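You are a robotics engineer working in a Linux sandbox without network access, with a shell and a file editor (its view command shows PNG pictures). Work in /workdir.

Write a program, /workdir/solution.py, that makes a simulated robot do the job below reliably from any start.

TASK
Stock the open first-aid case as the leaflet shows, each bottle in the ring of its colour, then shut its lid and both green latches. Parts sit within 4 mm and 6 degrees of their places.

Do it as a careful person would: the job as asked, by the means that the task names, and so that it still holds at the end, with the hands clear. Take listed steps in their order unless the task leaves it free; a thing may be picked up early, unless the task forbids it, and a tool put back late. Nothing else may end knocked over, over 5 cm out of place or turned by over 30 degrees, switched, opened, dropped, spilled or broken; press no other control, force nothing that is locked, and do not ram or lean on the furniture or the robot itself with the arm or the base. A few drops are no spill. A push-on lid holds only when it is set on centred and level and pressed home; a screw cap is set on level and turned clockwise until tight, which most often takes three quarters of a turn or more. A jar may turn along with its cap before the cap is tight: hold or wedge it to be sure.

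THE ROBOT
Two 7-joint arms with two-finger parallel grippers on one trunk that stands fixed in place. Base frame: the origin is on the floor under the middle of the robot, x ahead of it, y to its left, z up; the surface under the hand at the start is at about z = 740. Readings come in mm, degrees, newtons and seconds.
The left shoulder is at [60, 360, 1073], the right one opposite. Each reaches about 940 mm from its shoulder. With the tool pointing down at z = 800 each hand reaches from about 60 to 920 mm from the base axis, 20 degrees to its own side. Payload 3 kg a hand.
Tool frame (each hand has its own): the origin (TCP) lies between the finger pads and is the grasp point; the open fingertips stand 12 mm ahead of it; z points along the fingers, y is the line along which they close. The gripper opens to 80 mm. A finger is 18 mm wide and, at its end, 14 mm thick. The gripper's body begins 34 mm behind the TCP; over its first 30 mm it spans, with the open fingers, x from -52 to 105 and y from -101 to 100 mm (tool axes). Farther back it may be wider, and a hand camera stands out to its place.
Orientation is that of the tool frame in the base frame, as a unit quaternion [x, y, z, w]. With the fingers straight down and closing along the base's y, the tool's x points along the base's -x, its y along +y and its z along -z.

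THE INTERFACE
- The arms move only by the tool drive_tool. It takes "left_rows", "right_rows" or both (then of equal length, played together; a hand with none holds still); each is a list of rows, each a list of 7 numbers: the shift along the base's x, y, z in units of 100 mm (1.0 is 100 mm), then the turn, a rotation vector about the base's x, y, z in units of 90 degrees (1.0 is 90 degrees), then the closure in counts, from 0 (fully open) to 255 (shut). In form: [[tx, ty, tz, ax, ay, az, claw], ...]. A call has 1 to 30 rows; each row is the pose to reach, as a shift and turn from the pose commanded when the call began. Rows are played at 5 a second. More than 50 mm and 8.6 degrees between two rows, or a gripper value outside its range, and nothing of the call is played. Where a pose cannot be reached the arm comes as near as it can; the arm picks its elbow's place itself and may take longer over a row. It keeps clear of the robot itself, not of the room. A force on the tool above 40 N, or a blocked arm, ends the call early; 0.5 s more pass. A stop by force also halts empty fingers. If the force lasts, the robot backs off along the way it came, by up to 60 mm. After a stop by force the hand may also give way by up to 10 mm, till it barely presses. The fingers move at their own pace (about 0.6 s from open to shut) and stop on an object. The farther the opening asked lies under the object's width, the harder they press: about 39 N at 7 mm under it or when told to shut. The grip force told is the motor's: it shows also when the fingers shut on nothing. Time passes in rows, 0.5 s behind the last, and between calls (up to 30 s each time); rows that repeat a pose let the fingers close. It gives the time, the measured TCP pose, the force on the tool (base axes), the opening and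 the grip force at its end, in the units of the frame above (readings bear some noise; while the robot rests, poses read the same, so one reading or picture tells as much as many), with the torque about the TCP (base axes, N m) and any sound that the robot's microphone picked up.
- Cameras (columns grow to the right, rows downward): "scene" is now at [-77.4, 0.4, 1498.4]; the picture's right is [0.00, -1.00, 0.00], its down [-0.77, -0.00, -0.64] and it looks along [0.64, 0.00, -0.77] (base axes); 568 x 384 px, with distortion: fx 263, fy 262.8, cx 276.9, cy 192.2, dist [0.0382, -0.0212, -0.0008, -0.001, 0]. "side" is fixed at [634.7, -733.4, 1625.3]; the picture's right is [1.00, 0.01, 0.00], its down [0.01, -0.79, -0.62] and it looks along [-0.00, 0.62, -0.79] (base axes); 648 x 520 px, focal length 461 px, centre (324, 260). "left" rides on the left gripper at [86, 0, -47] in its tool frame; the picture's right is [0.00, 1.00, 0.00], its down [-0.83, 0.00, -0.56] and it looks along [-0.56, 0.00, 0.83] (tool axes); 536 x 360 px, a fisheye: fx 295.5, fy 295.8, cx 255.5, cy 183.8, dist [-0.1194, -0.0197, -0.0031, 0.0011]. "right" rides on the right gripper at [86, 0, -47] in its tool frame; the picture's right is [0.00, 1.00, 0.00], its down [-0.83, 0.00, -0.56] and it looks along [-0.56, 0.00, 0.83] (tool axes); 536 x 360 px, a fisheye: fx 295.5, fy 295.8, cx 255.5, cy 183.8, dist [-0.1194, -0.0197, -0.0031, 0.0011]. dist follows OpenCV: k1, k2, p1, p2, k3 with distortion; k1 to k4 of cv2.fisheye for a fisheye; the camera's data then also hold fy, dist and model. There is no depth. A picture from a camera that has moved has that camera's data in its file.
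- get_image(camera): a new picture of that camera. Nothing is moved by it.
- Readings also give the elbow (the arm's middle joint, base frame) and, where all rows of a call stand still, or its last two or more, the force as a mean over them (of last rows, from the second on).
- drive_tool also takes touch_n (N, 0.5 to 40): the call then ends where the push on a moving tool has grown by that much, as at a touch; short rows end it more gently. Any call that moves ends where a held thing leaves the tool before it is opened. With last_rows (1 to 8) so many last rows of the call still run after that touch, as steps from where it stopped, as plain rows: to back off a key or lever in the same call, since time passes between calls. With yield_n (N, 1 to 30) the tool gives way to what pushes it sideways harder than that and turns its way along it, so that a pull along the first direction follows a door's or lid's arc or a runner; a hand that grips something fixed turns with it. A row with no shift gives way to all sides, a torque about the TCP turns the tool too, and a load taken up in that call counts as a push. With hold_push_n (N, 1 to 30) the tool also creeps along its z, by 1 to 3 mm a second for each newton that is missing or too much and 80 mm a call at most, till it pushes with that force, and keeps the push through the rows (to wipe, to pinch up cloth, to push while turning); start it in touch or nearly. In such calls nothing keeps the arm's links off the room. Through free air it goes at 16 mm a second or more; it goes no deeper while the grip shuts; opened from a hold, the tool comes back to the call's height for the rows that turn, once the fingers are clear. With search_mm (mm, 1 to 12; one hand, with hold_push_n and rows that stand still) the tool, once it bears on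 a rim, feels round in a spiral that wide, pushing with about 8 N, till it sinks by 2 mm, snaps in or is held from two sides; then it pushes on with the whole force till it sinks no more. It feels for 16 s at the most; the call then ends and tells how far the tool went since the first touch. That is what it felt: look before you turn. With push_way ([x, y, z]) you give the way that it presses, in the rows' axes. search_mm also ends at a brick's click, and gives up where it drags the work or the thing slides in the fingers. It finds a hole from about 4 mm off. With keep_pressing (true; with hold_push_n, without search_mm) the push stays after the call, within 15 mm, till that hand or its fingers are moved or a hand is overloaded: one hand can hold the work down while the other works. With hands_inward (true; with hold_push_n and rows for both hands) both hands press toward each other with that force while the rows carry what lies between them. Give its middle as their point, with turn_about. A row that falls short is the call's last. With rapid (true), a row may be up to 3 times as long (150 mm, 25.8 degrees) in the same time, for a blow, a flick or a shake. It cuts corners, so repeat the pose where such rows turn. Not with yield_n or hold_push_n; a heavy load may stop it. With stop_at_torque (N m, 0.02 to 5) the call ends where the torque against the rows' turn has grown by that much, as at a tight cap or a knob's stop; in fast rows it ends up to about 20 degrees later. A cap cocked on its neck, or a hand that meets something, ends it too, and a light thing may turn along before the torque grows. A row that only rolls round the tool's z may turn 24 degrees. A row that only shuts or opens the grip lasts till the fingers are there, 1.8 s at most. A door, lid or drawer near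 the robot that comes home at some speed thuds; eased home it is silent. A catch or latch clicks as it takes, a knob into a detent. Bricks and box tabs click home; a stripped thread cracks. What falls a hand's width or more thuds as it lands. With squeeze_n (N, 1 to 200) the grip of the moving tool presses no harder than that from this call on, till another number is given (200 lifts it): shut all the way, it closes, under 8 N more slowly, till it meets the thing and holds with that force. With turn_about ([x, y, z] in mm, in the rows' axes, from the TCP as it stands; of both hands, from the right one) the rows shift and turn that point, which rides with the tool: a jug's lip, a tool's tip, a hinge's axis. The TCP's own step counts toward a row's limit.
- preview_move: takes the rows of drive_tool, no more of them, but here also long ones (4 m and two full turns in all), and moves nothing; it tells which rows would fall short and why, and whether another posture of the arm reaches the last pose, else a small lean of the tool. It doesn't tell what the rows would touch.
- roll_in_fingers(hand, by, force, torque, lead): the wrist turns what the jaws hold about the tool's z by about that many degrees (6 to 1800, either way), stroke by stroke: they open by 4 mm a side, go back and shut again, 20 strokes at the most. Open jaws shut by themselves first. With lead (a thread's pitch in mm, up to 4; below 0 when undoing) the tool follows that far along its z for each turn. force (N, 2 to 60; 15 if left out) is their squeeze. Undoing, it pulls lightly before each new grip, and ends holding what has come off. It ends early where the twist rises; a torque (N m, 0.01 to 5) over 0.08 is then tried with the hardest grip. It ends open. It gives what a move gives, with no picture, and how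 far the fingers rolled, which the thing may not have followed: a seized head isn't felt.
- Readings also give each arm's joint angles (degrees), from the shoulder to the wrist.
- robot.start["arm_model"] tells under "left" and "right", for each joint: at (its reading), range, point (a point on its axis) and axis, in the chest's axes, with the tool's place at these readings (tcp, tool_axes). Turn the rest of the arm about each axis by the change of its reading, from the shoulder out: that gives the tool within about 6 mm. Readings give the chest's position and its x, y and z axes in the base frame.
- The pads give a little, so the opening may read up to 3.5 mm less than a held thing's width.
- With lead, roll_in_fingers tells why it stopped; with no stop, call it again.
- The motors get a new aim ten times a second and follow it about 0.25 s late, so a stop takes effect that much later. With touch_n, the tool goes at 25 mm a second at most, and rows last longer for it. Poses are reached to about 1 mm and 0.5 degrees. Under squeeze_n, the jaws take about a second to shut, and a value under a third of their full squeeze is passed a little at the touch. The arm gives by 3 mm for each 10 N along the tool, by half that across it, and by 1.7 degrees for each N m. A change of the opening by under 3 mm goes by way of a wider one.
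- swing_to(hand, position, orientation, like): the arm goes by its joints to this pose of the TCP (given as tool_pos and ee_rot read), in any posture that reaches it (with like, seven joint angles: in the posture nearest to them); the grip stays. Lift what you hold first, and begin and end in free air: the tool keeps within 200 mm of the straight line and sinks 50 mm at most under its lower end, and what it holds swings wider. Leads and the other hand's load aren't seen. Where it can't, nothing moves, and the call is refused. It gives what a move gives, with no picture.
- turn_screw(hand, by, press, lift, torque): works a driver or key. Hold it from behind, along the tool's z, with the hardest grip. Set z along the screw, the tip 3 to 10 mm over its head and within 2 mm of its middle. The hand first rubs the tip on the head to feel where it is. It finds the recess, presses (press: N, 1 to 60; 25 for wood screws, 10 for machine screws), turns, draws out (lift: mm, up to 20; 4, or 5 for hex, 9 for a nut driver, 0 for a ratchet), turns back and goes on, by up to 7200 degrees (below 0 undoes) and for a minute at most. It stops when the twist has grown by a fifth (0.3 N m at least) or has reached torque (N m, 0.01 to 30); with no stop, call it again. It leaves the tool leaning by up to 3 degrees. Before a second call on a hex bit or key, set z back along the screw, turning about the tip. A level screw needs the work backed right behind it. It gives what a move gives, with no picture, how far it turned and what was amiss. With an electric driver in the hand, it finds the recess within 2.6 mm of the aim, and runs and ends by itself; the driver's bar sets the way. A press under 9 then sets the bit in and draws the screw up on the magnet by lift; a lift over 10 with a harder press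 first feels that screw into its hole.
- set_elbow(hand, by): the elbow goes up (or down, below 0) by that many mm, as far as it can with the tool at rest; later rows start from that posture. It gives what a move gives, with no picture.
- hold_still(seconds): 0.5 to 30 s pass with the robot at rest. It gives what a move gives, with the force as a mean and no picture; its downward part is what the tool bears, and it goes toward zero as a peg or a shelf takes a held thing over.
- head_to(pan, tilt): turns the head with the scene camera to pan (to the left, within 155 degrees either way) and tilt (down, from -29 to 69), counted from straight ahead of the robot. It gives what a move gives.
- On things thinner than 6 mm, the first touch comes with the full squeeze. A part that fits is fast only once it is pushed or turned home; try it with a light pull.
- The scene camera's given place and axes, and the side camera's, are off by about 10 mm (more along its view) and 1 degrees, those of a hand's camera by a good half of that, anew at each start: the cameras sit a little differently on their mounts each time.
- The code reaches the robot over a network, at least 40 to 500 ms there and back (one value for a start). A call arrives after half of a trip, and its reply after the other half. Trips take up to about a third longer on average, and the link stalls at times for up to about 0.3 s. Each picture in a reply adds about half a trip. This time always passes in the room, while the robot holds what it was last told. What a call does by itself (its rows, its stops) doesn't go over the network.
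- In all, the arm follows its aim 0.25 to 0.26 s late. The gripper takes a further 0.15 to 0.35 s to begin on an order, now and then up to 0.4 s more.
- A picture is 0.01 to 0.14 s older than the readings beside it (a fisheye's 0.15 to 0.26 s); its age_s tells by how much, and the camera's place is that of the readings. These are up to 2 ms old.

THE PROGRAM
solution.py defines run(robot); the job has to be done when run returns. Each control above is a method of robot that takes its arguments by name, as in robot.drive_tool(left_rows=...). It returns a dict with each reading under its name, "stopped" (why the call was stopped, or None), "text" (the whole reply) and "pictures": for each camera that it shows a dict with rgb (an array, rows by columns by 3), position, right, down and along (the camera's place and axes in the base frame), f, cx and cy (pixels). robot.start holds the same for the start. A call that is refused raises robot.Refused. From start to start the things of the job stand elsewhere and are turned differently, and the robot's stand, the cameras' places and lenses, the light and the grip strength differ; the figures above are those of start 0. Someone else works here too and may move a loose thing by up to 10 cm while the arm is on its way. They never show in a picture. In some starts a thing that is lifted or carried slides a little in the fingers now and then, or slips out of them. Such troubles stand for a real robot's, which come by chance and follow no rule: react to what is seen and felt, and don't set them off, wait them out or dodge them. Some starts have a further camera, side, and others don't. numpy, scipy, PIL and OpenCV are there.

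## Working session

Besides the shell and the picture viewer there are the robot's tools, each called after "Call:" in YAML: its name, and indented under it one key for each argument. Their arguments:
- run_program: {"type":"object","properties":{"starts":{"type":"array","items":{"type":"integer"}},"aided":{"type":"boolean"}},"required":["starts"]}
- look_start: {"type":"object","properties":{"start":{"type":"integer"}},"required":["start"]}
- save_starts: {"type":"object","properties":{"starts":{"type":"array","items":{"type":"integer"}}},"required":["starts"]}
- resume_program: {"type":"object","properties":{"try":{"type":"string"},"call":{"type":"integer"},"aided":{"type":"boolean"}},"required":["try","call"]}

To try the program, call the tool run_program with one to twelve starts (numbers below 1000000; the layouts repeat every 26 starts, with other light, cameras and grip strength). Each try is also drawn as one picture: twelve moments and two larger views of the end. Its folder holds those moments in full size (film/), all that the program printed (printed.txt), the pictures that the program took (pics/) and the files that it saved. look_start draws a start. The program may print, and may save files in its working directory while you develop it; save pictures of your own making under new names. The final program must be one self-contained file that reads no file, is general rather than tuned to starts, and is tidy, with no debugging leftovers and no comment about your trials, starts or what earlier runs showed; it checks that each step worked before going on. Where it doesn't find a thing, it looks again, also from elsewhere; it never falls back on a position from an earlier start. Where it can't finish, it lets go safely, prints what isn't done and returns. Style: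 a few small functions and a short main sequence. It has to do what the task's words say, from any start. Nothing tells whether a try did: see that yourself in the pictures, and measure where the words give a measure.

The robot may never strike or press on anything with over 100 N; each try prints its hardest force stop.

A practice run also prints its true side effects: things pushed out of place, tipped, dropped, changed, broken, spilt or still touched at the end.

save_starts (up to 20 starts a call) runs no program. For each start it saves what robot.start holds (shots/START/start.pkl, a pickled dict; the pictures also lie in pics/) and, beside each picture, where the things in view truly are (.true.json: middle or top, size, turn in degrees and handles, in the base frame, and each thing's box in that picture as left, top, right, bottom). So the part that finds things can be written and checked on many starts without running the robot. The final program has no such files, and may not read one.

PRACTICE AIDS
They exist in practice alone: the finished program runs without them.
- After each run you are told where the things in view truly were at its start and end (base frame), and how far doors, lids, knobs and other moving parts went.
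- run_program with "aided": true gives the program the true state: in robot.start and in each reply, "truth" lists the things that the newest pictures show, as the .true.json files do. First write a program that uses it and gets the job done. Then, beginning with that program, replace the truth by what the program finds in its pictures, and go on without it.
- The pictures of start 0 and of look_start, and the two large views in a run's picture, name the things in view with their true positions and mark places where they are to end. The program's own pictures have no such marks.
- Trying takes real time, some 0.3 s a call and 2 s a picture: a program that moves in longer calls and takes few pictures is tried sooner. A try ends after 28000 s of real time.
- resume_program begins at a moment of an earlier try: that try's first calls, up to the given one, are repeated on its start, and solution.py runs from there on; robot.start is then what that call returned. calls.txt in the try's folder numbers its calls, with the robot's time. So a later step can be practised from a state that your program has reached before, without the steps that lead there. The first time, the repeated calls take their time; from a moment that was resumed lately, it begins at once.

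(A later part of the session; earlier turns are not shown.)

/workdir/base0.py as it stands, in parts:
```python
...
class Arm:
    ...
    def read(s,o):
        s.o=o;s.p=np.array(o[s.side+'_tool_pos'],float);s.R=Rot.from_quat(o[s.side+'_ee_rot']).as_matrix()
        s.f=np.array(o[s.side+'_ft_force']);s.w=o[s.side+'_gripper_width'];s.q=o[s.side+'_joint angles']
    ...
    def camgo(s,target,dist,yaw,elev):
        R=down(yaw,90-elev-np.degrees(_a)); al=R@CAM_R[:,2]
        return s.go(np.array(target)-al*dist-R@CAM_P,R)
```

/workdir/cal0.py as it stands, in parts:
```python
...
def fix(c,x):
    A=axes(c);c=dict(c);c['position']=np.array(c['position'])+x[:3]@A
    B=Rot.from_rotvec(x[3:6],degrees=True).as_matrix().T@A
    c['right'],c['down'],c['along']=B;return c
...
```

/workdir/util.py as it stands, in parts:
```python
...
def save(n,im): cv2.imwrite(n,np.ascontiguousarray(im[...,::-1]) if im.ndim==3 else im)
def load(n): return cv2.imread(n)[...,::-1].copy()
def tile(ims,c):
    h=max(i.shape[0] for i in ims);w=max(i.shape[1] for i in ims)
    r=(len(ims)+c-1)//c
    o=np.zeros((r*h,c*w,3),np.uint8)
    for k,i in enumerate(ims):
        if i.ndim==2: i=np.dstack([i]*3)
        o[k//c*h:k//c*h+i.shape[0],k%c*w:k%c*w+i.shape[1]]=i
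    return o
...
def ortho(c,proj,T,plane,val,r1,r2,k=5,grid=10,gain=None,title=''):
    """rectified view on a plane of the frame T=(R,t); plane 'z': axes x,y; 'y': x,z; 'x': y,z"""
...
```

View /workdir/v/a.png

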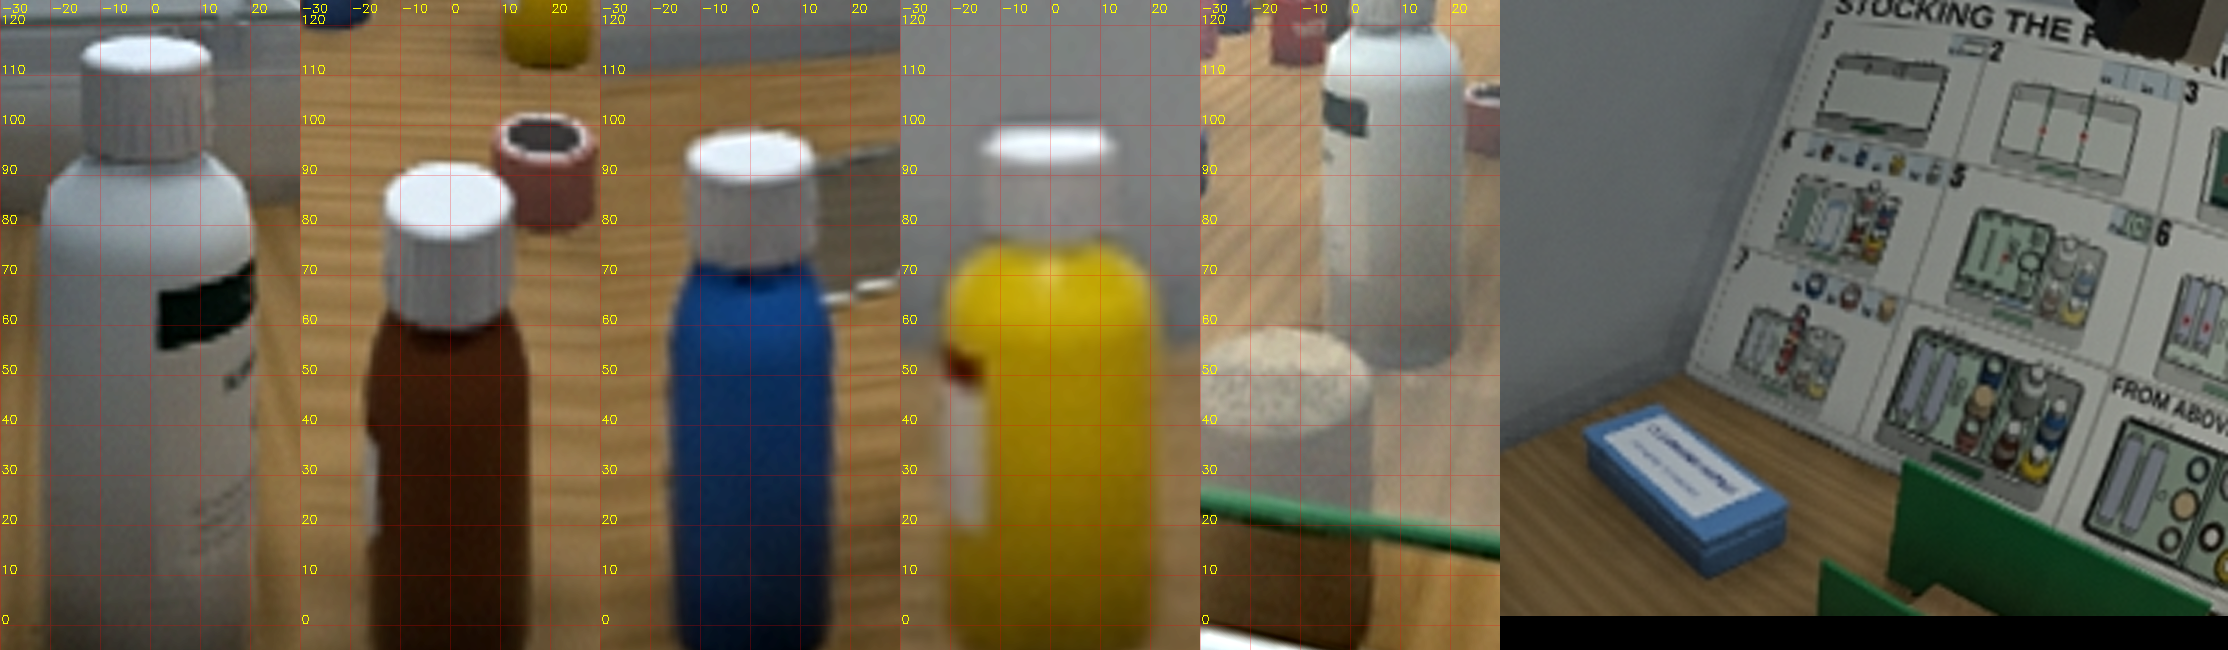

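```bash
cd /workdir; cat > kin.py <<'E'
import numpy as np
from scipy.spatial.transform import Rotation as Rot
DH=[(0,0,0),(0,0,-90),(0,316,90),(82.5,0,90),(-82.5,384,-90),(0,0,90),(88,0,90)]
def frames(side,q):
    s=1 if side=='right' else -1
    sg=np.array([s,1,s,-1,s,-1,s]);th=np.radians(np.asarray(q)*sg+[0,0,0,0,0,180,0])
    T=np.eye(4);T[:3,3]=[60,-360*s,1073];F=[]
    for (a,d,al),t in zip(DH,th):
        ca,sa=np.cos(np.radians(al)),np.sin(np.radians(al));c,n=np.cos(t),np.sin(t)
        T=T@np.array([[c,-n,0,a],[n*ca,c*ca,-sa,-sa*d],[n*sa,c*sa,ca,ca*d],[0,0,0,1]]);F.append(T)
    F.append(T@np.array([[-1,0,0,0],[0,-1,0,0],[0,0,1,207],[0,0,0,1.]]))
    return np.array(F),sg
def jac(side,q):
    F,sg=frames(side,q);z=F[:7,:3,2]*sg[:,None]
    return F[-1],np.vstack([np.cross(z,F[-1,:3,3]-F[:7,:3,3]).T/1000,z.T])
E
cat > t.py <<'E'
from geo import *;from kin import *
np.set_printoptions(precision=1)
P=pickle.load(open('s7.pkl','rb'))
E=np.array([np.r_[frames(c['side'],c['q'])[0][-1,:3,3]-c['p'],Rot.from_matrix(frames(c['side'],c['q'])[0][-1,:3,:3]@c['R'].T).as_rotvec(degrees=True)] for c in P]);print(E[:53].mean(0),E[:53].std(0),E[53:].mean(0),E[53:].std(0))
for k,(a,b) in enumerate(zip(P,P[1:])):
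    if a['side']!=b['side']:continue
    q=np.array(a['q'],float);s=a['side'];A=jac(s,q)[0];B=jac(s,b['q'])[0];rv=Rot.from_matrix(B[:3,:3]@A[:3,:3].T).as_rotvec()
    for t in list(np.linspace(0,1,40))+[1,1]:
        T,J=jac(s,q);e=np.r_[(A[:3,3]+(B[:3,3]-A[:3,3])*t-T[:3,3])/1000,(Rot.from_rotvec(rv*t)*Rot.from_matrix(A[:3,:3]@T[:3,:3].T)).as_rotvec()]
        q+=np.degrees(np.linalg.pinv(J)@e)
    if k%2 or 22<k<33:print(k,np.array(b['q']),q-b['q'])
E
python3 t.py
```

```text
[-0.  -0.1 -0.  -0.  -0.  -0. ] [0.3 0.4 0.3 0.1 0.1 0.1] [-0.1  0.  -0.2 -0.  -0.   0. ] [0.2 0.3 0.3 0.1 0.  0.1]
1 [ 15.2   2.9   2.7 137.    6.3  39.  103. ] [ 0.1 -0.  -0.1 -0.   0.   0.  -0. ]
3 [ 38.4  14.8 -18.5 135.2  -9.6  34.9 118.6] [-6.3 -0.4  6.1 -0.1 -2.8  0.3  2. ]
5 [ 24.1   5.2 -15.5 158.1 -32.5   1.7  41.5] [ 0.4  0.  -0.3  0.   0.2 -0.  -0.2]
7 [ -3.8   5.8  13.6 152.3  20.7  14.4 -55.1] [ 0.2 -0.  -0.2 -0.   0.1  0.  -0. ]
9 [ 24.2  23.3   1.4 125.6 -39.2  54.5 -34.5] [ 0.2 -0.  -0.2  0.   0.1 -0.  -0.1]
11 [  -4.4    8.1   15.4  143.1  -11.2   20.3 -159. ] [ 0.1 -0.  -0.1  0.   0.1 -0.  -0. ]
13 [  0.4  -1.1  12.  136.5 -18.2  49.  -64.9] [-0.3 -0.   0.3  0.   0.  -0.  -0. ]
15 [ 15.2  -8.9  26.1 133.9  -7.6  63.9 -45.2] [-0.7 -0.1  0.7  0.   0.1 -0.  -0.1]
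17 [ 23.2  15.6  32.5 128.6 -27.8  71.2 -16.1] [-0.2  0.   0.2 -0.  -0.1  0.   0. ]
19 [ -1.8  19.7  40.8 132.   -9.1  26.4 -45.5] [-0.5  0.2  0.5 -0.  -0.5  0.   0.4]
21 [ -7.9  -4.7  64.1 153.   40.2  20.1 -70.3] [ 2.1  0.3 -2.2  0.1 -0.7 -0.2  0.5]
23 [ -22.2  -30.9   46.8  150.9   69.6   59.9 -109.9] [-1.2 -0.7  1.  -0.1  0.6  0.8 -0.3]
24 [-34.2  -6.9  70.8 126.3  52.3  44.7 -87.1] [ 0.6  0.2 -0.6  0.  -0.2 -0.1  0.1]
25 [-11.2 -37.1  54.9 143.9  73.8  56.7 -89.3] [ 0.5  0.4 -0.3  0.  -0.3 -0.4  0.1]
26 [-35.9 -40.3  66.8 131.   24.5  75.4 -75. ] [-0.2 -0.3  0.1 -0.   0.3  0.1 -0.2]
27 [ -31.    -9.1   49.5  158.7   62.4   35.8 -126. ] [-1.2 -0.2  1.2 -0.   0.3  0.2 -0.2]
28 [-35.  -40.8  63.8 129.9  23.2  77.7 -76.1] [ 0.3  0.4 -0.1  0.  -0.3 -0.1  0.3]
29 [-50.2 -45.7  74.8 119.6  37.6  97.5 -21.4] [-0.3 -0.7 -0.1 -0.1  0.5  0.4 -0.4]
30 [-83.7 -44.8  96.1 105.8  46.2 108.8  -1. ] [ 0.  -0.4 -0.2 -0.   0.3  0.3 -0.2]
31 [-51.5 -62.4  63.6 133.7  67.5 100.5  49.9] [ 0.2  0.3 -0.   0.  -0.2 -0.3  0.1]
32 [-52.7 -73.2  67.6 129.5  68.9  96.4  83.8] [-0.3 -0.7 -0.1 -0.   0.4  0.6 -0.2]
33 [-83.7 -46.1  95.5 105.6  47.  109.7  -1.2] [-0.   0.4  0.3  0.  -0.3 -0.3  0.2]
35 [-140.7  -74.8  117.8   24.7   59.8   96.2   17.4] [0. 0. 0. 0. 0. 0. 0.]
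37 [-120.5  -53.2  119.3   86.5   85.2   78.5 -109.7] [ 0.1 -0.1 -0.1 -0.   0.1  0.1 -0. ]
39 [-78.2 -77.5 102.3 109.6  90.3  27.9 -10.8] [ 0.1 -0.3 -0.2  0.   0.2  0.2  0. ]
41 [-80.4 -54.3  76.9 132.1  68.3  57.5 -37.6] [ 0.1  0.4  0.   0.  -0.3 -0.3  0.1]
43 [-78.8 -52.8  93.8 142.  122.   29.5 -75.3] [ 0.1 -1.2 -0.2  0.2 -0.1  0.9  0.8]
45 [-74.7 -38.4  76.7 134.   54.5  44.5 -30.7] [ 0.2  0.5 -0.1  0.1 -0.5 -0.3  0.3]
47 [-133.6  -43.2  111.7  104.1   45.4   63.7  -27.7] [ 0.3 -0.6 -0.6 -0.1  0.7  0.4 -0.3]
49 [-60.5 -48.9  47.1 163.8  57.4  45.  -47.9] [ 0.2  0.1 -0.1  0.  -0.2 -0.1  0.1]
51 [-59.1 -56.2  69.9 168.3  65.   29.4  -2.7] [-0.3 -0.5  0.3 -0.1  0.5  0.5 -0.3]
53 [  1.    3.8  -5.2 123.1  13.8  62.1  48.2] [ 0.  0. -0. -0.  0.  0. -0.]
55 [  0.4 -11.9  -5.6 146.1  -1.5  44.9  -3.9] [ 0.3 -0.  -0.3 -0.  -0.1  0.   0.1]
57 [  4.9  -0.1 -16.5 130.7  -5.   50.8 -68.2] [ 0.5 -0.  -0.5 -0.  -0.   0.   0. ]
59 [   8.1   -4.   -12.7  142.6  -10.2   17.6 -165.6] [ 0.4 -0.  -0.4 -0.  -0.1  0.   0.1]
61 [  15.3   -8.2  -23.   157.7   36.5   39.4 -128. ] [-0.8  0.1  0.9 -0.   0.2  0.1 -0.1]
63 [  24.4  -18.3  -12.9  142.7   45.2   55.6 -104.9] [-0.2  0.   0.2 -0.   0.1  0.  -0. ]
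65 [ 31.3  -4.8   4.5 118.4 -11.4  74.9 -50.5] [ 0.3  0.  -0.3 -0.  -0.   0.   0. ]
67 [ 22.  -43.7  23.1 153.3  10.2  60.   35.9] [ 0.1  0.  -0.1  0.  -0.1 -0.   0.1]
```

```bash
cd /workdir; mkdir -p src; cat > src/a_geometry.py <<'E'
"""Stocks the first-aid case as its leaflet shows, then shuts the lid and both latches.

Lengths are in mm, angles in degrees and forces in N. A pose is a 4 x 4 matrix.
"""
from itertools import product

import cv2
import numpy as np
from numpy.linalg import inv, norm
from scipy.spatial import cKDTree
from scipy.spatial.transform import Rotation

TABLE = 740.0


class Trouble(Exception):
    """A step did not work."""


# ---------------------------------------------------------------- poses

def shift(x=0.0, y=0.0, z=0.0):
    pose = np.eye(4)
    pose[:3, 3] = x, y, z
    return pose


def turn(x=0.0, y=0.0, z=0.0):
    pose = np.eye(4)
    pose[:3, :3] = cv2.Rodrigues(np.radians([x, y, z]))[0]
    return pose


def moved(pose, points):
    return np.asarray(points, float) @ pose[:3, :3].T + pose[:3, 3]


def nudged(pose, step):
    """The pose shifted by step[:3] and turned on the spot by step[3:], both in the outer frame."""
    out = turn(*step[3:]) @ pose
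    out[:3, 3] = pose[:3, 3] + step[:3]
    return out


def step_to(start, end):
    """The step that nudges one pose into another."""
    spin = Rotation.from_matrix(end[:3, :3] @ start[:3, :3].T).as_rotvec(degrees=True)
    return np.r_[end[:3, 3] - start[:3, 3], spin]


def yaw_of(pose):
    return np.degrees(np.arctan2(pose[1, 0], pose[0, 0]))


def angle(a, b):
    return np.degrees(np.arccos(np.clip(np.dot(a, b) / norm(a) / norm(b), -1, 1)))


def unit(vectors):
    return vectors / (norm(vectors, axis=-1, keepdims=True) + 1e-12)


def downward(yaw=0.0, pitch=0.0):
    """Fingers down, with the hand camera looking toward yaw and the fingers pitched that way."""
    return turn(z=yaw) @ turn(y=180 - pitch)


E
cat > src/c_kin.py <<'E'
# ---------------------------------------------------------------- the arms' geometry

LINKS = [(0, 0, 0), (0, 0, -90), (0, 316, 90), (82.5, 0, 90), (-82.5, 384, -90), (0, 0, 90), (88, 0, 90)]
LINK_POSES = [turn(x=twist) @ shift(length, 0, offset) for length, offset, twist in LINKS]
FLANGE_TO_TOOL = shift(z=207) @ turn(z=180)


def joint_pose(index, radians):
    """The poses of a link in the frame of the one before, for an array of joint angles."""
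    spin = np.tile(np.eye(4), (len(radians), 1, 1))
    spin[:, 0, 0] = spin[:, 1, 1] = np.cos(radians)
    spin[:, 1, 0], spin[:, 0, 1] = np.sin(radians), -np.sin(radians)
    return LINK_POSES[index] @ spin


class Chain:
    """Forward and inverse kinematics of one arm. A posture is seven angles as the robot reads them."""

    def __init__(self, start, side):
        model = start["arm_model"][side]
        mirror = 1 if side == "right" else -1
        self.signs = np.array([mirror, 1, mirror, -1, mirror, -1, mirror])
        self.zeros = np.array([0, 0, 0, 0, 0, 180, 0])
        self.shoulder = np.add(start["chest position"], model["point"][0]).round()
        self.low, self.high = np.array(model["range"]).T

    def frames(self, postures):
        """The poses of the seven links and the tool, for each posture."""
        radians = np.radians(np.atleast_2d(postures) * self.signs + self.zeros)
        poses = [shift(*self.shoulder)]
        for index in range(7):
            poses.append(poses[-1] @ joint_pose(index, radians[:, index]))
        return np.stack(poses[1:] + [poses[-1] @ FLANGE_TO_TOOL], axis=1)

    def tool(self, posture):
        return self.frames(posture)[0, -1]

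    def slack(self, postures):
        """How far the joint nearest to its end is from it."""
        return np.minimum(postures - self.low, self.high - postures).min(axis=-1)

    def postures(self, pose):
        """Postures that reach a tool pose, sampled along the last joint."""
        roll = np.radians(np.tile(np.arange(self.low[6], self.high[6], 4.0), 2) * self.signs[6])
        wrist = pose @ inv(FLANGE_TO_TOOL) @ inv(joint_pose(6, roll))
        back = (inv(wrist) @ np.r_[self.shoulder, 1])[:, :3]
        upper, fore = np.hypot(316, 82.5), np.hypot(384, 82.5)
        with np.errstate(invalid="ignore"):
            bend = np.arccos(((back ** 2).sum(1) - upper ** 2 - fore ** 2) / (2 * upper * fore))
            elbow = -bend - np.arctan2(82.5, 316) - np.arctan2(82.5, 384)
            across = 82.5 - 82.5 * np.cos(elbow) - 316 * np.sin(elbow)
            along = 82.5 * np.sin(elbow) - 316 * np.cos(elbow) - 384
            twist = np.arcsin(back[:, 2] / across)
        twist[len(twist) // 2:] = np.pi - twist[len(twist) // 2:]
        nod = np.arctan2(along, across * np.cos(twist)) - np.arctan2(back[:, 1], back[:, 0])
        lower = joint_pose(3, elbow) @ joint_pose(4, twist) @ joint_pose(5, nod)
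        top = wrist[:, :3, :3] @ lower[:, :3, :3].transpose(0, 2, 1)
        first = np.c_[np.arctan2(top[:, 1, 2], top[:, 0, 2]), np.arccos(np.clip(top[:, 2, 2], -1, 1)),
                      np.arctan2(top[:, 2, 1], -top[:, 2, 0]), elbow, twist, nod, roll]
        second = first * [1, -1, 1, 1, 1, 1, 1] + [np.pi, 0, np.pi, 0, 0, 0, 0]
        found = (np.degrees(np.r_[first, second]) - self.zeros) * self.signs
        found = (found[np.isfinite(found).all(1)] - self.low) % 360 + self.low
        return found[self.slack(found) > 3]

    def follow(self, posture, goal):
        """The postures that the arm passes when the tool is driven straight to a pose, or None."""
        start = self.tool(posture)
        whole = step_to(start, goal)
        count = int(max(norm(whole[:3]) / 12, norm(whole[3:]) / 4)) + 1
        path = [np.array(posture, float)]
        for share in np.arange(1, count + 1) / count:
            posture, aim = path[-1], nudged(start, whole * share)
            for _ in range(8):
                frames = self.frames(posture)[0]
                miss = step_to(frames[-1], aim)
                if norm(miss) < 0.3:
                    break
                axes = frames[:7, :3, 2] * self.signs[:, None]
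                levers = np.cross(axes, frames[-1, :3, 3] - frames[:7, :3, 3]) / 1000
                change = np.linalg.pinv(np.c_[levers, axes].T) @ np.r_[np.degrees(miss[:3] / 1000), miss[3:]]
                posture = posture + change / max(1, abs(change).max() / 8)
            if norm(miss) > 0.5 or self.slack(posture) < 1.5:
                return None
            path.append(posture)
        return np.array(path)


E
cat > build0.sh <<'E'
cat base0.py src/a_geometry.py src/c_kin.py $1 > solution.py
E
cat > x.py <<'E'
def run(robot):
    C={s:Chain(robot.start,s) for s in ('left','right')};pics=[]
    def swing(s,T,ref=None):
        Q=C[s].postures(T);q=Q[np.argmin(abs(Q[:,2]-(ref or 0))+.3*abs(Q[:,4])+.3*abs(Q[:,0]))]
        try:o=robot.swing_to(hand=s,position=T[:3,3].tolist(),orientation=Rot.from_matrix(T[:3,:3]).as_quat().tolist(),like=q.tolist())
        except robot.Refused as e: print('refused',e);return
        print(o['time_s'],o['stopped'],np.round(q),np.round(o[s+'_joint angles']-q,1),np.round(o[s+'_tool_pos']-T[:3,3],1))
        return o
    def shot():
        o=robot.hold_still(seconds=0.5);c=robot.get_image(camera='left')['pictures']['left'];c['q']=o['right_joint angles'];pics.append(c)
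    swing('right',shift(500,-320,1200)@downward(0))
    swing('left',shift(600,250,1200)@downward(-45))
    swing('left',shift(550,60,1330)@downward(-90,56))
    for y in (0,90,180,90,-90):
        swing('right',shift(550,-130,1200)@downward(y));shot()
    o=swing('right',shift(550,-130,1200)@downward(-90),50);shot();print(o['text'][-300:])
    swing('right',shift(500,-320,1100)@downward(0));shot()
    swing('left',shift(560,350,1150)@downward(0))
    L=Arm(robot,'left');L.read(robot.hold_still(seconds=.5));L.cp=L.p;L.cR=L.R
    for t,y in ((.78,230),(.2,230),(.2,375),(.2,490)):
        L.camgo([885+150*t,y,740+255*t],150,0,42);shot()
    pickle.dump(pics,open('pics.pkl','wb'))
E
sh build0.sh x.py; python3 -c "
from solution import *;from util import *
import time
S=start(7)
for s in ('left','right'):
  C=Chain(S,s);T=shift(550,-60,900)@downward(30,10);t=time.time();Q=C.postures(T);print(len(Q),time.time()-t,abs(C.frames(Q)[:,-1]-T).max());t=time.time();print(len(C.follow(Q[len(Q)//4],shift(z=200)@T)),time.time()-t)
"
```

```text
31 0.0012216567993164062 9.094947017729282e-13
18 0.012154817581176758
42 0.0007328987121582031 9.023892744153272e-13
18 0.010837078094482422
```

Call:
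run_program:
  starts: [7]

```text
start 7: the program ran to its end; ended at 53 s after 38 calls; force stops 0; side effects: none; picture: runs/007_start7/film.png
truly, at the start (base frame, mm): first-aid case middle [414.0, 41.0, 780.0], turned -179.0 degrees; low divider middle [753.0, 273.0, 767.0], turned -93.0 degrees; tall divider middle [803.0, 271.0, 780.0], turned -93.0 degrees; chest syrup carton middle [581.0, 481.0, 760.0], turned 110.0 degrees; blue wipes pack middle [783.0, 469.0, 754.0], turned 171.0 degrees; spirit bottle middle [450.0, -251.0, 798.0], turned 85.0 degrees; lotion bottle middle [897.0, -449.0, 789.0], turned 143.0 degrees; saline bottle middle [703.0, -501.0, 788.0], turned 82.0 degrees; iodine bottle middle [615.0, -413.0, 784.0], turned 132.0 degrees; bottle carrier middle [851.0, -23.0, 784.0], turned -176.0 degrees; sleeved gauze bandage middle [560.0, -167.0, 754.0], turned -177.0 degrees; sleeved gauze bandage middle [729.0, -267.0, 754.0], turned -156.0 degrees; pink strapping roll middle [768.0, -441.0, 752.0], turned 171.0 degrees; pink strapping roll middle [438.0, -436.0, 752.0], turned 72.0 degrees; blue strapping roll middle [567.0, -345.0, 752.0], turned 172.0 degrees; blue strapping roll middle [938.0, -341.0, 752.0], turned 141.0 degrees
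truly, at the end (base frame, mm): first-aid case middle [414.0, 41.0, 780.0], turned -179.0 degrees; low divider middle [753.0, 273.0, 767.0], turned -93.0 degrees; tall divider middle [803.0, 271.0, 780.0], turned -93.0 degrees; chest syrup carton middle [581.0, 481.0, 760.0], turned 110.0 degrees; blue wipes pack middle [783.0, 469.0, 754.0], turned 171.0 degrees; spirit bottle middle [450.0, -251.0, 798.0], turned 85.0 degrees; lotion bottle middle [897.0, -449.0, 789.0], turned 143.0 degrees; saline bottle middle [703.0, -501.0, 788.0], turned 82.0 degrees; iodine bottle middle [615.0, -413.0, 784.0], turned 132.0 degrees; bottle carrier middle [851.0, -23.0, 784.0], turned -176.0 degrees; sleeved gauze bandage middle [560.0, -167.0, 754.0], turned -177.0 degrees; sleeved gauze bandage middle [729.0, -267.0, 754.0], turned -156.0 degrees; pink strapping roll middle [768.0, -441.0, 752.0], turned 171.0 degrees; pink strapping roll middle [438.0, -436.0, 752.0], turned 72.0 degrees; blue strapping roll middle [567.0, -345.0, 752.0], turned 172.0 degrees; blue strapping roll middle [938.0, -341.0, 752.0], turned 141.0 degrees
1.5 None [ -3. -22.   7. 122.   2.  79.   3.] [ 0.9  0.  -0.7 -0.1 -0.3 -0.   0.2] [0.1 0.1 0.3]
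3.6 None [ 29.  -2. -17. 102.  -1.  80. -33.] [-9.8  0.1  9.6 -0.1  0.5  0.  -0.4] [ 0.  -0.1  0.7]
5.8 None [ 22.  -9.  -5. 105.  55.  72. -85.] [ 2.8 -0.1 -2.5  0.1 -0.5 -0.3  0.2] [-0.2  0.1 -0.3]
7.4 None [-12.  -5.  35. 104.   3.  80.  23.] [ 1.9  0.1 -1.7 -0.  -0.5 -0.1  0.5] [0.  0.  0.1]
11.6 None [ 22.  -4.   3. 104.   0.  80. -65.] [-9.9 -0.2  9.4  0.1  0.9 -0.1 -0.5] [-0.1 -0.4  0.2]
15.9 None [ -12.   -5.   35.  104.    3.   80. -157.] [ 3.9  0.3 -3.8 -0.  -0.2 -0.1  0. ] [ 0.4 -0.4 -0.2]
20.2 None [ 22.  -4.   3. 104.   0.  80. -65.] [-6.9  0.   6.5 -0.2  0.6  0.3 -0.3] [-0.1 -0.4  0.1]
26.6 None [ 22.  -4.   3. 104.   0.  80. 115.] [ 0.6  0.1 -0.6 -0.1 -0.2  0.2 -0.2] [ 0.1 -0.2  0.3]
30.4 None [-31.  -7.  53. 104.   5.  80. 111.] [ 2.1  0.3 -2.   0.  -0.2  0.1  0.2] [-0.4 -0.2 -0.2]
 [0.02, -0.03, -0.01]
right_gripper_width: 80.0
right_finger_force: 0.0
right_joint angles: [-29.0, -6.5, 51.3, 104.1, 5.3, 80.1, 111.2]
right_elbow: [106.3, -308.8, 1390.3]
chest position: [0.1, 0.0, 1073.1]
chest axes: [[1.0, 0.0, 0.0], [0.0, 1.0, 0.0], [0.0, 0.0, 1.0]]
head pan, tilt: [3.8, 51.5]
35.1 None [ -3. -20.   7. 135.   3.  64.   3.] [-0.4 -0.1  0.4 -0.   0.1  0.   0. ] [0.1 0.4 0.4]
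39.3 None [ 14. -11. -12. 119.  -2.  72.   3.] [-3.2  0.1  2.9  0.   0.6 -0.1 -0.5] [0.2 0.7 0.6]
```

```bash
cd /workdir; cat > t.py <<'E'
from geo import *
import solution as S
P=[fix(c,np.array([.56,3.11,18.7,-.05,.33,.29])) for c in pickle.load(open('runs/007_start7/pics.pkl','rb'))]
C=S.Chain(start(7),'right')
def o(i,pl):
    T=C.tool(P[i]['q']);T=T@S.turn(x=180)
    print((np.array(P[i]['position'])-T[:3,3])@T[:3,:3])
    return ortho(P[i],project,(T[:3,:3],T[:3,3]),pl,0,(-130,140),(-20,200),k=3,title=str(i))
save('v/a.png',tile([o(0,'y'),o(2,'y'),o(1,'x'),o(4,'x')],2))
save('v/b.png',tile([up(P[i]['rgb'][::-1,::-1][60:260,170:400],2.2) for i in (7,8,9,10)],4))
E
python3 t.py
```

```text
[  -0.31 -257.94   88.57]
[ -0.18 259.37  87.32]
[-259.89   -1.22   86.59]
[258.49  -1.81  88.99]
```

View /workdir/v/a.png

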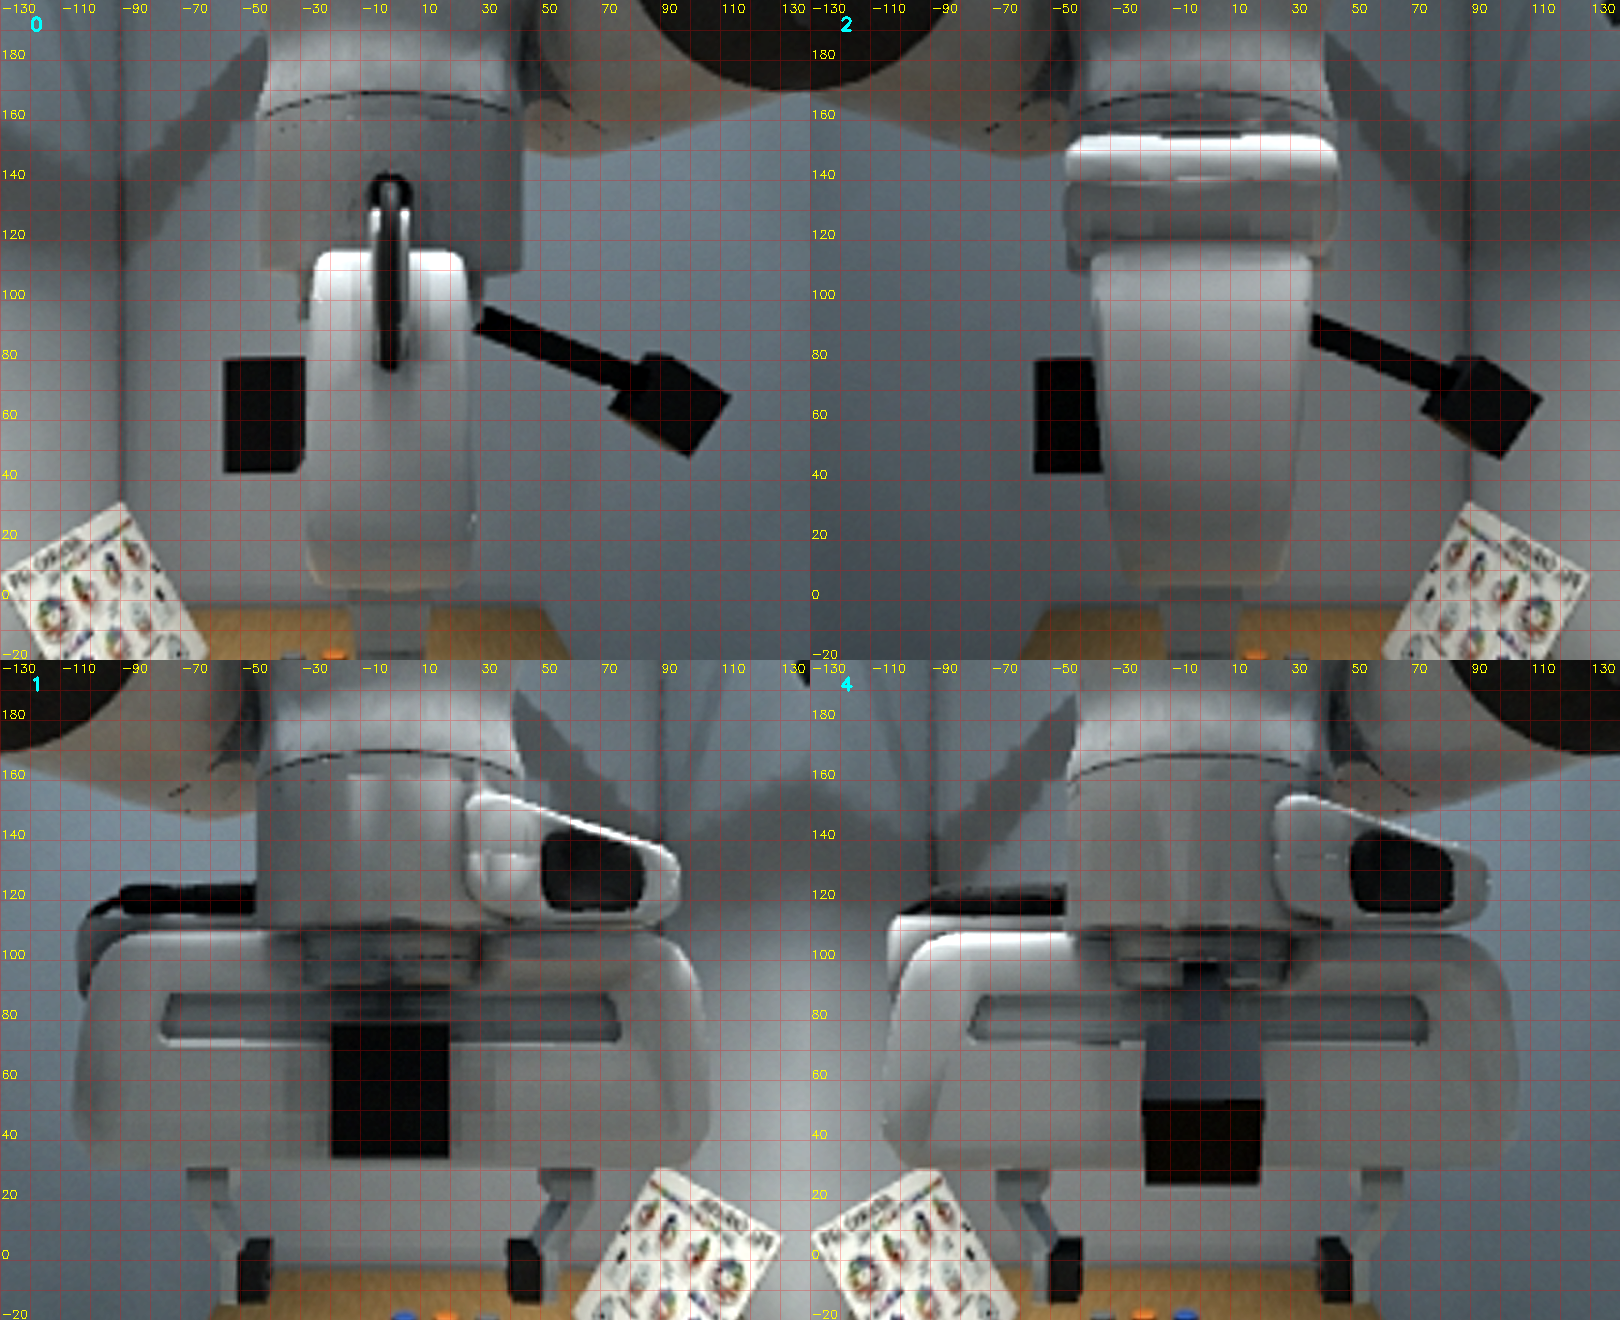

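View /workdir/v/b.png

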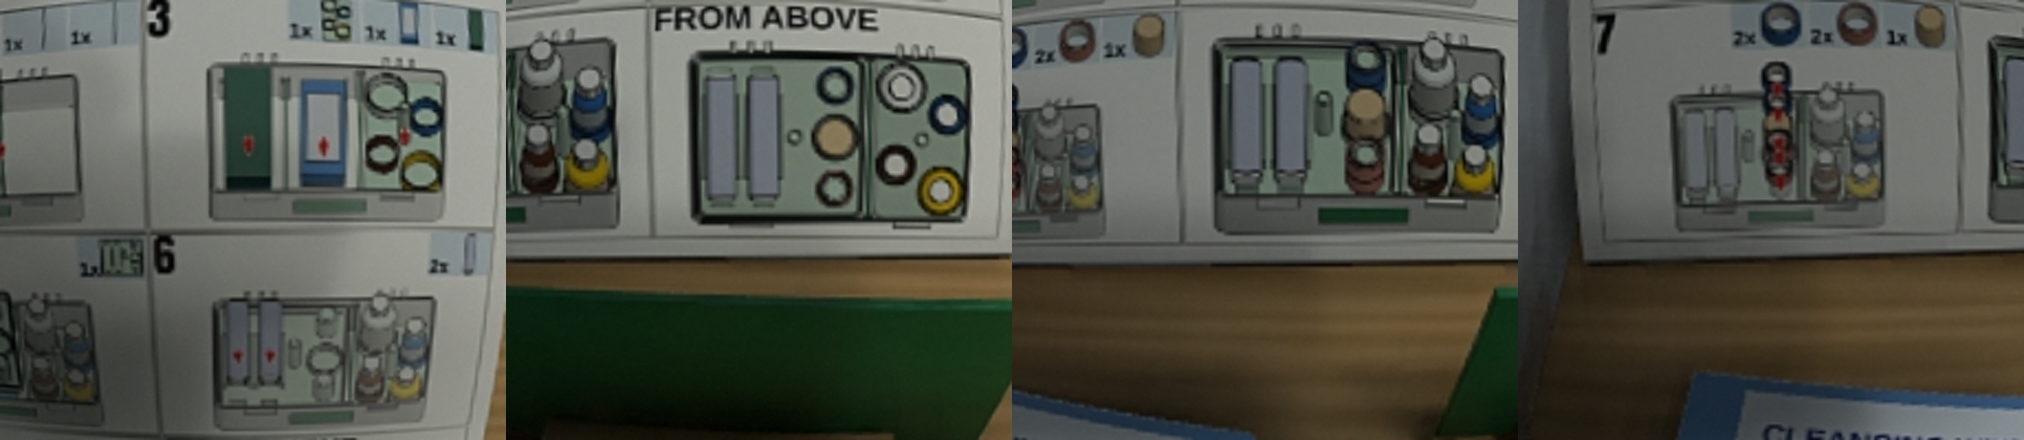

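```bash
cd /workdir
cat > src/d_arm.py <<'E'
# ---------------------------------------------------------------- moving an arm

CAMERA = shift(85.8, 0, -47.25) @ turn(y=-34.21) @ turn(z=90)
LINK_BALLS = np.array([                       # link, centre, radius; for the right arm
    (2, 0, 0, -200, 62), (2, 0, 0, -90, 62), (3, 0, 0, 55, 64), (3, 0, 0, -55, 64), (3, -82, 90, 0, 62),
    (4, 0, 0, -235, 58), (4, 0, 25, -180, 56), (4, 0, 70, -135, 46), (4, 0, 88, -88, 42),
    (4, 0, 85, -42, 48), (4, 0, 72, 0, 56), (5, 0, 0, -17, 53), (5, 0, 0, 17, 53), (5, 45, 0, 0, 52),
    (5, 88, 38, 0, 52), (6, 0, 0, 15, 48), (6, 0, 0, 70, 54)], float)
HAND_BOXES = np.array([                       # x, y and z ranges in the tool frame
    (-20, 20, -102, 102, -62, -34), (-26, 26, -104, 104, -118, -62), (-34, 34, -90, 90, -148, -108),
    (-52, -20, -17, 17, -82, -43), (20, 80, -6, 6, -100, -66)], float)
CAMERA_BOX = np.array((74, 112, -14, 14, -84, -47), float)
FINGER_BOXES = np.array([(-9, 9, 0, 14.5, -7, 12), (-10, 10, 4, 21, -17, -7), (-11, 11, 4, 26.5, -34, -17)])
AMPLE = 12.0


def box_distance(boxes, points):
    """The least distance between any of the boxes and any of the points; negative inside."""
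    if not len(boxes):
        return np.inf
    low, high = boxes[:, 0::2], boxes[:, 1::2]
    points = points[((points > low.min(0) - 25) & (points < high.max(0) + 25)).all(1)][:, None]
    if not len(points):
        return np.inf
    beyond = np.maximum(low - points, points - high)
    return (norm(np.maximum(beyond, 0), axis=2) + np.minimum(beyond.max(2), 0)).min()


def finger_boxes(opening):
    one = FINGER_BOXES + np.array([0, 0, 1, 1, 0, 0]) * opening / 2
    return np.r_[one, one[:, [0, 1, 3, 2, 4, 5]] * [1, 1, -1, -1, 1, 1]]


class Space:
    """The obstacles around one arm as points. Room is a clearance, scaled down for the coarser parts."""

    def __init__(self, arm, points, opening=80.0, load=()):
        self.arm, self.points, self.tree = arm, points, cKDTree(points)
        self.fingers = finger_boxes(opening)
        self.load = np.reshape(load, (-1, 3))
        self.body = np.r_[HAND_BOXES, [CAMERA_BOX + np.repeat(arm.mount[:3, 3] - CAMERA[:3, 3], 2)]]
        self.others, self.other_radii = arm.other.balls(arm.other.posture, hand=True)

    def hand_room(self, pose):
        near = self.points[self.tree.query_ball_point(moved(pose, (10, 0, -60)), 155)]
        near = moved(inv(pose), near)
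        room = min(box_distance(self.fingers, near) * 2, box_distance(self.body, near), AMPLE)
        up = pose[2, :3]
        for boxes, scale in ((self.fingers, 4), (self.body, 1.5)):
            lowest = np.minimum(boxes[:, 0::2] * up, boxes[:, 1::2] * up).sum(1).min() + pose[2, 3]
            room = min(room, (lowest - TABLE) * scale)
        if len(self.load):
            room = min(room, self.tree.query(moved(pose, self.load), distance_upper_bound=40)[0].min() / 2 - 4)
        return room

    def link_room(self, postures):
        centres, radii = self.arm.balls(postures, hand=True)
        links = len(LINK_BALLS)
        gaps = self.tree.query(centres[:, :links], distance_upper_bound=130)[0]
        gaps = (np.minimum(gaps, centres[:, :links, 2] - TABLE) - radii[:links]).min(1)
        apart = norm(centres[:, :, None] - self.others[0], axis=3) - radii[:, None] - self.other_radii
        return np.minimum(np.minimum(gaps - 4, apart.min((1, 2)) - 15) / 3, AMPLE)

    def room(self, postures, enough=0.0):
        """The least room along a path; the search ends early once it is under enough."""
        room = self.link_room(postures).min()
        for pose in self.arm.chain.frames(postures)[:, -1]:
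            if room < enough:
                break
            room = min(room, self.hand_room(pose))
        return room


class Arm:
    """One arm with its gripper and camera."""

    def __init__(self, robot, side):
        self.robot, self.side, self.other = robot, side, None
        self.chain = Chain(robot.start, side)
        self.mirror = self.chain.signs[0]
        self.mount = CAMERA
        self.claw = 0.0
        self.sounds = []
        self.read(robot.start)

    def read(self, reply):
        self.posture = np.array(reply[self.side + "_joint angles"], float)
        self.pose = shift(*reply[self.side + "_tool_pos"])
        self.pose[:3, :3] = Rotation.from_quat(reply[self.side + "_ee_rot"]).as_matrix()
        self.force = np.array(reply[self.side + "_ft_force"], float)
        self.torque = np.array(reply[self.side + "_ft_torque"], float) * 1000
        self.width = reply[self.side + "_gripper_width"]

    def note(self, reply):
        """Takes over a reply's readings and tells why the call was stopped, if it was."""
        self.read(reply)
        self.other.read(reply)
        self.text = reply["text"]
        return reply["stopped"]

    def balls(self, postures, hand=False):
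        """Spheres that cover the arm: their centres for each posture, and their radii."""
        balls = LINK_BALLS.copy()
        balls[balls[:, 0] == 4, 2] *= self.mirror
        if hand:
            balls = np.r_[balls, [(7, 0, 62, -70, 62), (7, 0, -62, -70, 62), (7, 0, 0, -40, 68), (7, 90, 0, -62, 36)]]
        frames = self.chain.frames(postures)[:, balls[:, 0].astype(int)]
        return np.einsum("nbij,bj->nbi", frames[..., :3, :3], balls[:, 1:4]) + frames[..., :3, 3], balls[:, 4]

    def awkwardness(self, postures):
        """Grows with a low elbow, a folded wrist, a stretched arm and joints near their ends."""
        postures = np.atleast_2d(postures)
        first, _, third, elbow, twist, nod, _ = postures.T
        return ((abs(first) + abs(third)) / 60 + abs(twist) / 45 + np.maximum(20 - self.chain.slack(postures), 0) / 4
                + np.maximum(50 - elbow, 0) / 6 + np.maximum(nod - 125, 0) / 5)

    def drive(self, *goals, pace=30.0, rest=0, **options):
        """Moves the tool in straight lines through poses, by pace mm a row. Tells why it stopped early."""
        poses, last = [], self.pose
        for goal in goals:
            step = step_to(last, goal)
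            count = int(max(norm(step[:3]) / pace, norm(step[3:]) / min(7, pace * 0.6))) + 1
            poses += [nudged(last, step * share) for share in np.arange(1, count + 1) / count]
            last = goal
        poses, origin = poses + [last] * rest, self.pose
        for first in range(0, len(poses), 30):
            batch = poses[first:first + 30]
            rows = [(step_to(origin, pose) / ([100] * 3 + [90] * 3)).tolist() + [self.claw] for pose in batch]
            stopped = self.note(self.robot.drive_tool(**{self.side + "_rows": rows}, **options))
            if stopped:
                return stopped
            origin = batch[-1]
        return None

    def settle(self, goal, within=0.35):
        """Trims the tool's pose until it reads right."""
        for _ in range(4):
            miss = step_to(self.pose, goal)
            if (norm(miss[:3] * [1, 1, 0.5]) < within and norm(miss[3:]) < within) or self.drive(goal, pace=8, rest=1):
                break

    def jaws(self, opening, **options):
        self.claw = float(np.clip(255 * (1 - opening / 80), 0, 255))
        self.drive(rest=3, **options)

    def rest(self, seconds=0.5):
        self.note(self.robot.hold_still(seconds=seconds))

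    def swing(self, posture):
        pose = self.chain.tool(posture)
        try:
            stopped = self.note(self.robot.swing_to(
                hand=self.side, position=pose[:3, 3].tolist(), like=posture.tolist(),
                orientation=Rotation.from_matrix(pose[:3, :3]).as_quat().tolist()))
        except self.robot.Refused as refusal:
            raise Trouble(f"a swing was refused: {refusal}") from None
        if stopped:
            raise Trouble(f"a swing was stopped: {stopped}")

    def looking(self, target, yaw, dip, distance):
        """The tool pose from which the camera looks at a point, toward yaw and down by dip."""
        pose = downward(yaw, 55.8 - dip)
        pose[:3, 3] = target - moved(pose @ self.mount, (0, 0, distance))
        return pose


E
cat > x.py <<'E'
import pickle
def run(robot):
    L,R=Arm(robot,'left'),Arm(robot,'right');L.other,R.other=R,L;pics=[]
    case=np.array([t for t in robot.start['truth'] if 'case' in t['name']][0]['centre'])
    def go(A,T):
        Q=A.chain.postures(T)
        if not len(Q): print('none',T[:3,3]);return False
        q=Q[np.argmin(A.awkwardness(Q)+abs(Q-A.posture).max(1)/100)];q0=A.posture;n=int(abs(q-q0).max()/120)+1
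        try:
            for k in range(1,n+1): A.swing(q0+(q-q0)*k/n)
        except Trouble as e: print(e);return False
        return True
    def shot(A,tag):
        A.rest();c=robot.get_image(camera=A.side)['pictures'][A.side];c.update(tag=tag,side=A.side,tool=A.pose,q=A.posture);pics.append(c)
    for A in (L,R): A.drive(shift(z=1180-A.pose[2,3])@A.pose)
    park=lambda A:go(A,shift(330,-400*A.mirror,1230)@downward(0))
    park(L);park(R)
    for n in ('scene','side'):
        c=robot.get_image(camera=n)['pictures'][n];c.update(tag=n,side=n,q=[L.posture,R.posture]);pics.append(c)
    for A in (R,L):
        m=A.mirror
        for x,y,yaw,dip in ((450,-360,0,85),(800,-360,0,68),(830,-90,15,68),(640,-400,-80,75)):
            if go(A,A.looking(np.array([x,y*m,TABLE]),yaw*m,dip,410/np.sin(np.radians(dip)))): shot(A,'table')
        for yaw,dip in ((-70,80),(0,62),(45,90),(90,62),(170,78)):
            if go(A,A.looking(case,yaw*m,dip,385/np.sin(np.radians(dip)))): shot(A,'case')
        park(A)
    pickle.dump(pics,open('pics.pkl','wb'))
E
cat src/a_geometry.py src/c_kin.py src/d_arm.py x.py > solution.py
```

```text
(no output)
```

Call:
run_program:
  starts: [0]
  aided: true

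```text
start 0: the program ran to its end; ended at 69 s after 56 calls; force stops 0; side effects: none; picture: runs/008_start0/film.png
truly, at the start (base frame, mm): first-aid case middle [509.0, 0.0, 780.0], turned 138.0 degrees; low divider middle [721.0, 187.0, 767.0], turned -92.0 degrees; tall divider middle [771.0, 186.0, 780.0], turned -92.0 degrees; chest syrup carton middle [387.0, 412.0, 760.0], turned 52.0 degrees; blue wipes pack middle [632.0, 489.0, 754.0], turned -157.0 degrees; spirit bottle middle [651.0, -289.0, 798.0], turned 60.0 degrees; lotion bottle middle [634.0, -381.0, 789.0], turned -168.0 degrees; saline bottle middle [688.0, -203.0, 788.0], turned 80.0 degrees; iodine bottle middle [900.0, -403.0, 784.0], turned -116.0 degrees; bottle carrier middle [791.0, -221.0, 784.0], turned 178.0 degrees; sleeved gauze bandage middle [490.0, -244.0, 754.0], turned -157.0 degrees; sleeved gauze bandage middle [568.0, -275.0, 754.0], turned 176.0 degrees; pink strapping roll middle [794.0, -404.0, 752.0], turned -74.0 degrees; pink strapping roll middle [724.0, -452.0, 752.0], turned -52.0 degrees; blue strapping roll middle [430.0, -505.0, 752.0], turned 118.0 degrees; blue strapping roll middle [340.0, -251.0, 752.0], turned 149.0 degrees
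truly, at the end (base frame, mm): first-aid case middle [509.0, 0.0, 780.0], turned 138.0 degrees; low divider middle [721.0, 187.0, 767.0], turned -92.0 degrees; tall divider middle [771.0, 186.0, 780.0], turned -92.0 degrees; chest syrup carton middle [387.0, 412.0, 760.0], turned 52.0 degrees; blue wipes pack middle [632.0, 489.0, 754.0], turned -157.0 degrees; spirit bottle middle [651.0, -289.0, 798.0], turned 60.0 degrees; lotion bottle middle [634.0, -381.0, 789.0], turned -168.0 degrees; saline bottle middle [688.0, -203.0, 788.0], turned 80.0 degrees; iodine bottle middle [900.0, -403.0, 784.0], turned -116.0 degrees; bottle carrier middle [791.0, -221.0, 784.0], turned 178.0 degrees; sleeved gauze bandage middle [490.0, -244.0, 754.0], turned -157.0 degrees; sleeved gauze bandage middle [568.0, -275.0, 754.0], turned 176.0 degrees; pink strapping roll middle [794.0, -404.0, 752.0], turned -74.0 degrees; pink strapping roll middle [724.0, -452.0, 752.0], turned -52.0 degrees; blue strapping roll middle [430.0, -505.0, 752.0], turned 118.0 degrees; blue strapping roll middle [340.0, -251.0, 752.0], turned 149.0 degrees
none [ 741.28442515 -113.77126664 1085.6565137 ]
none [ 741.28442515  113.77126664 1085.6565137 ]
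```

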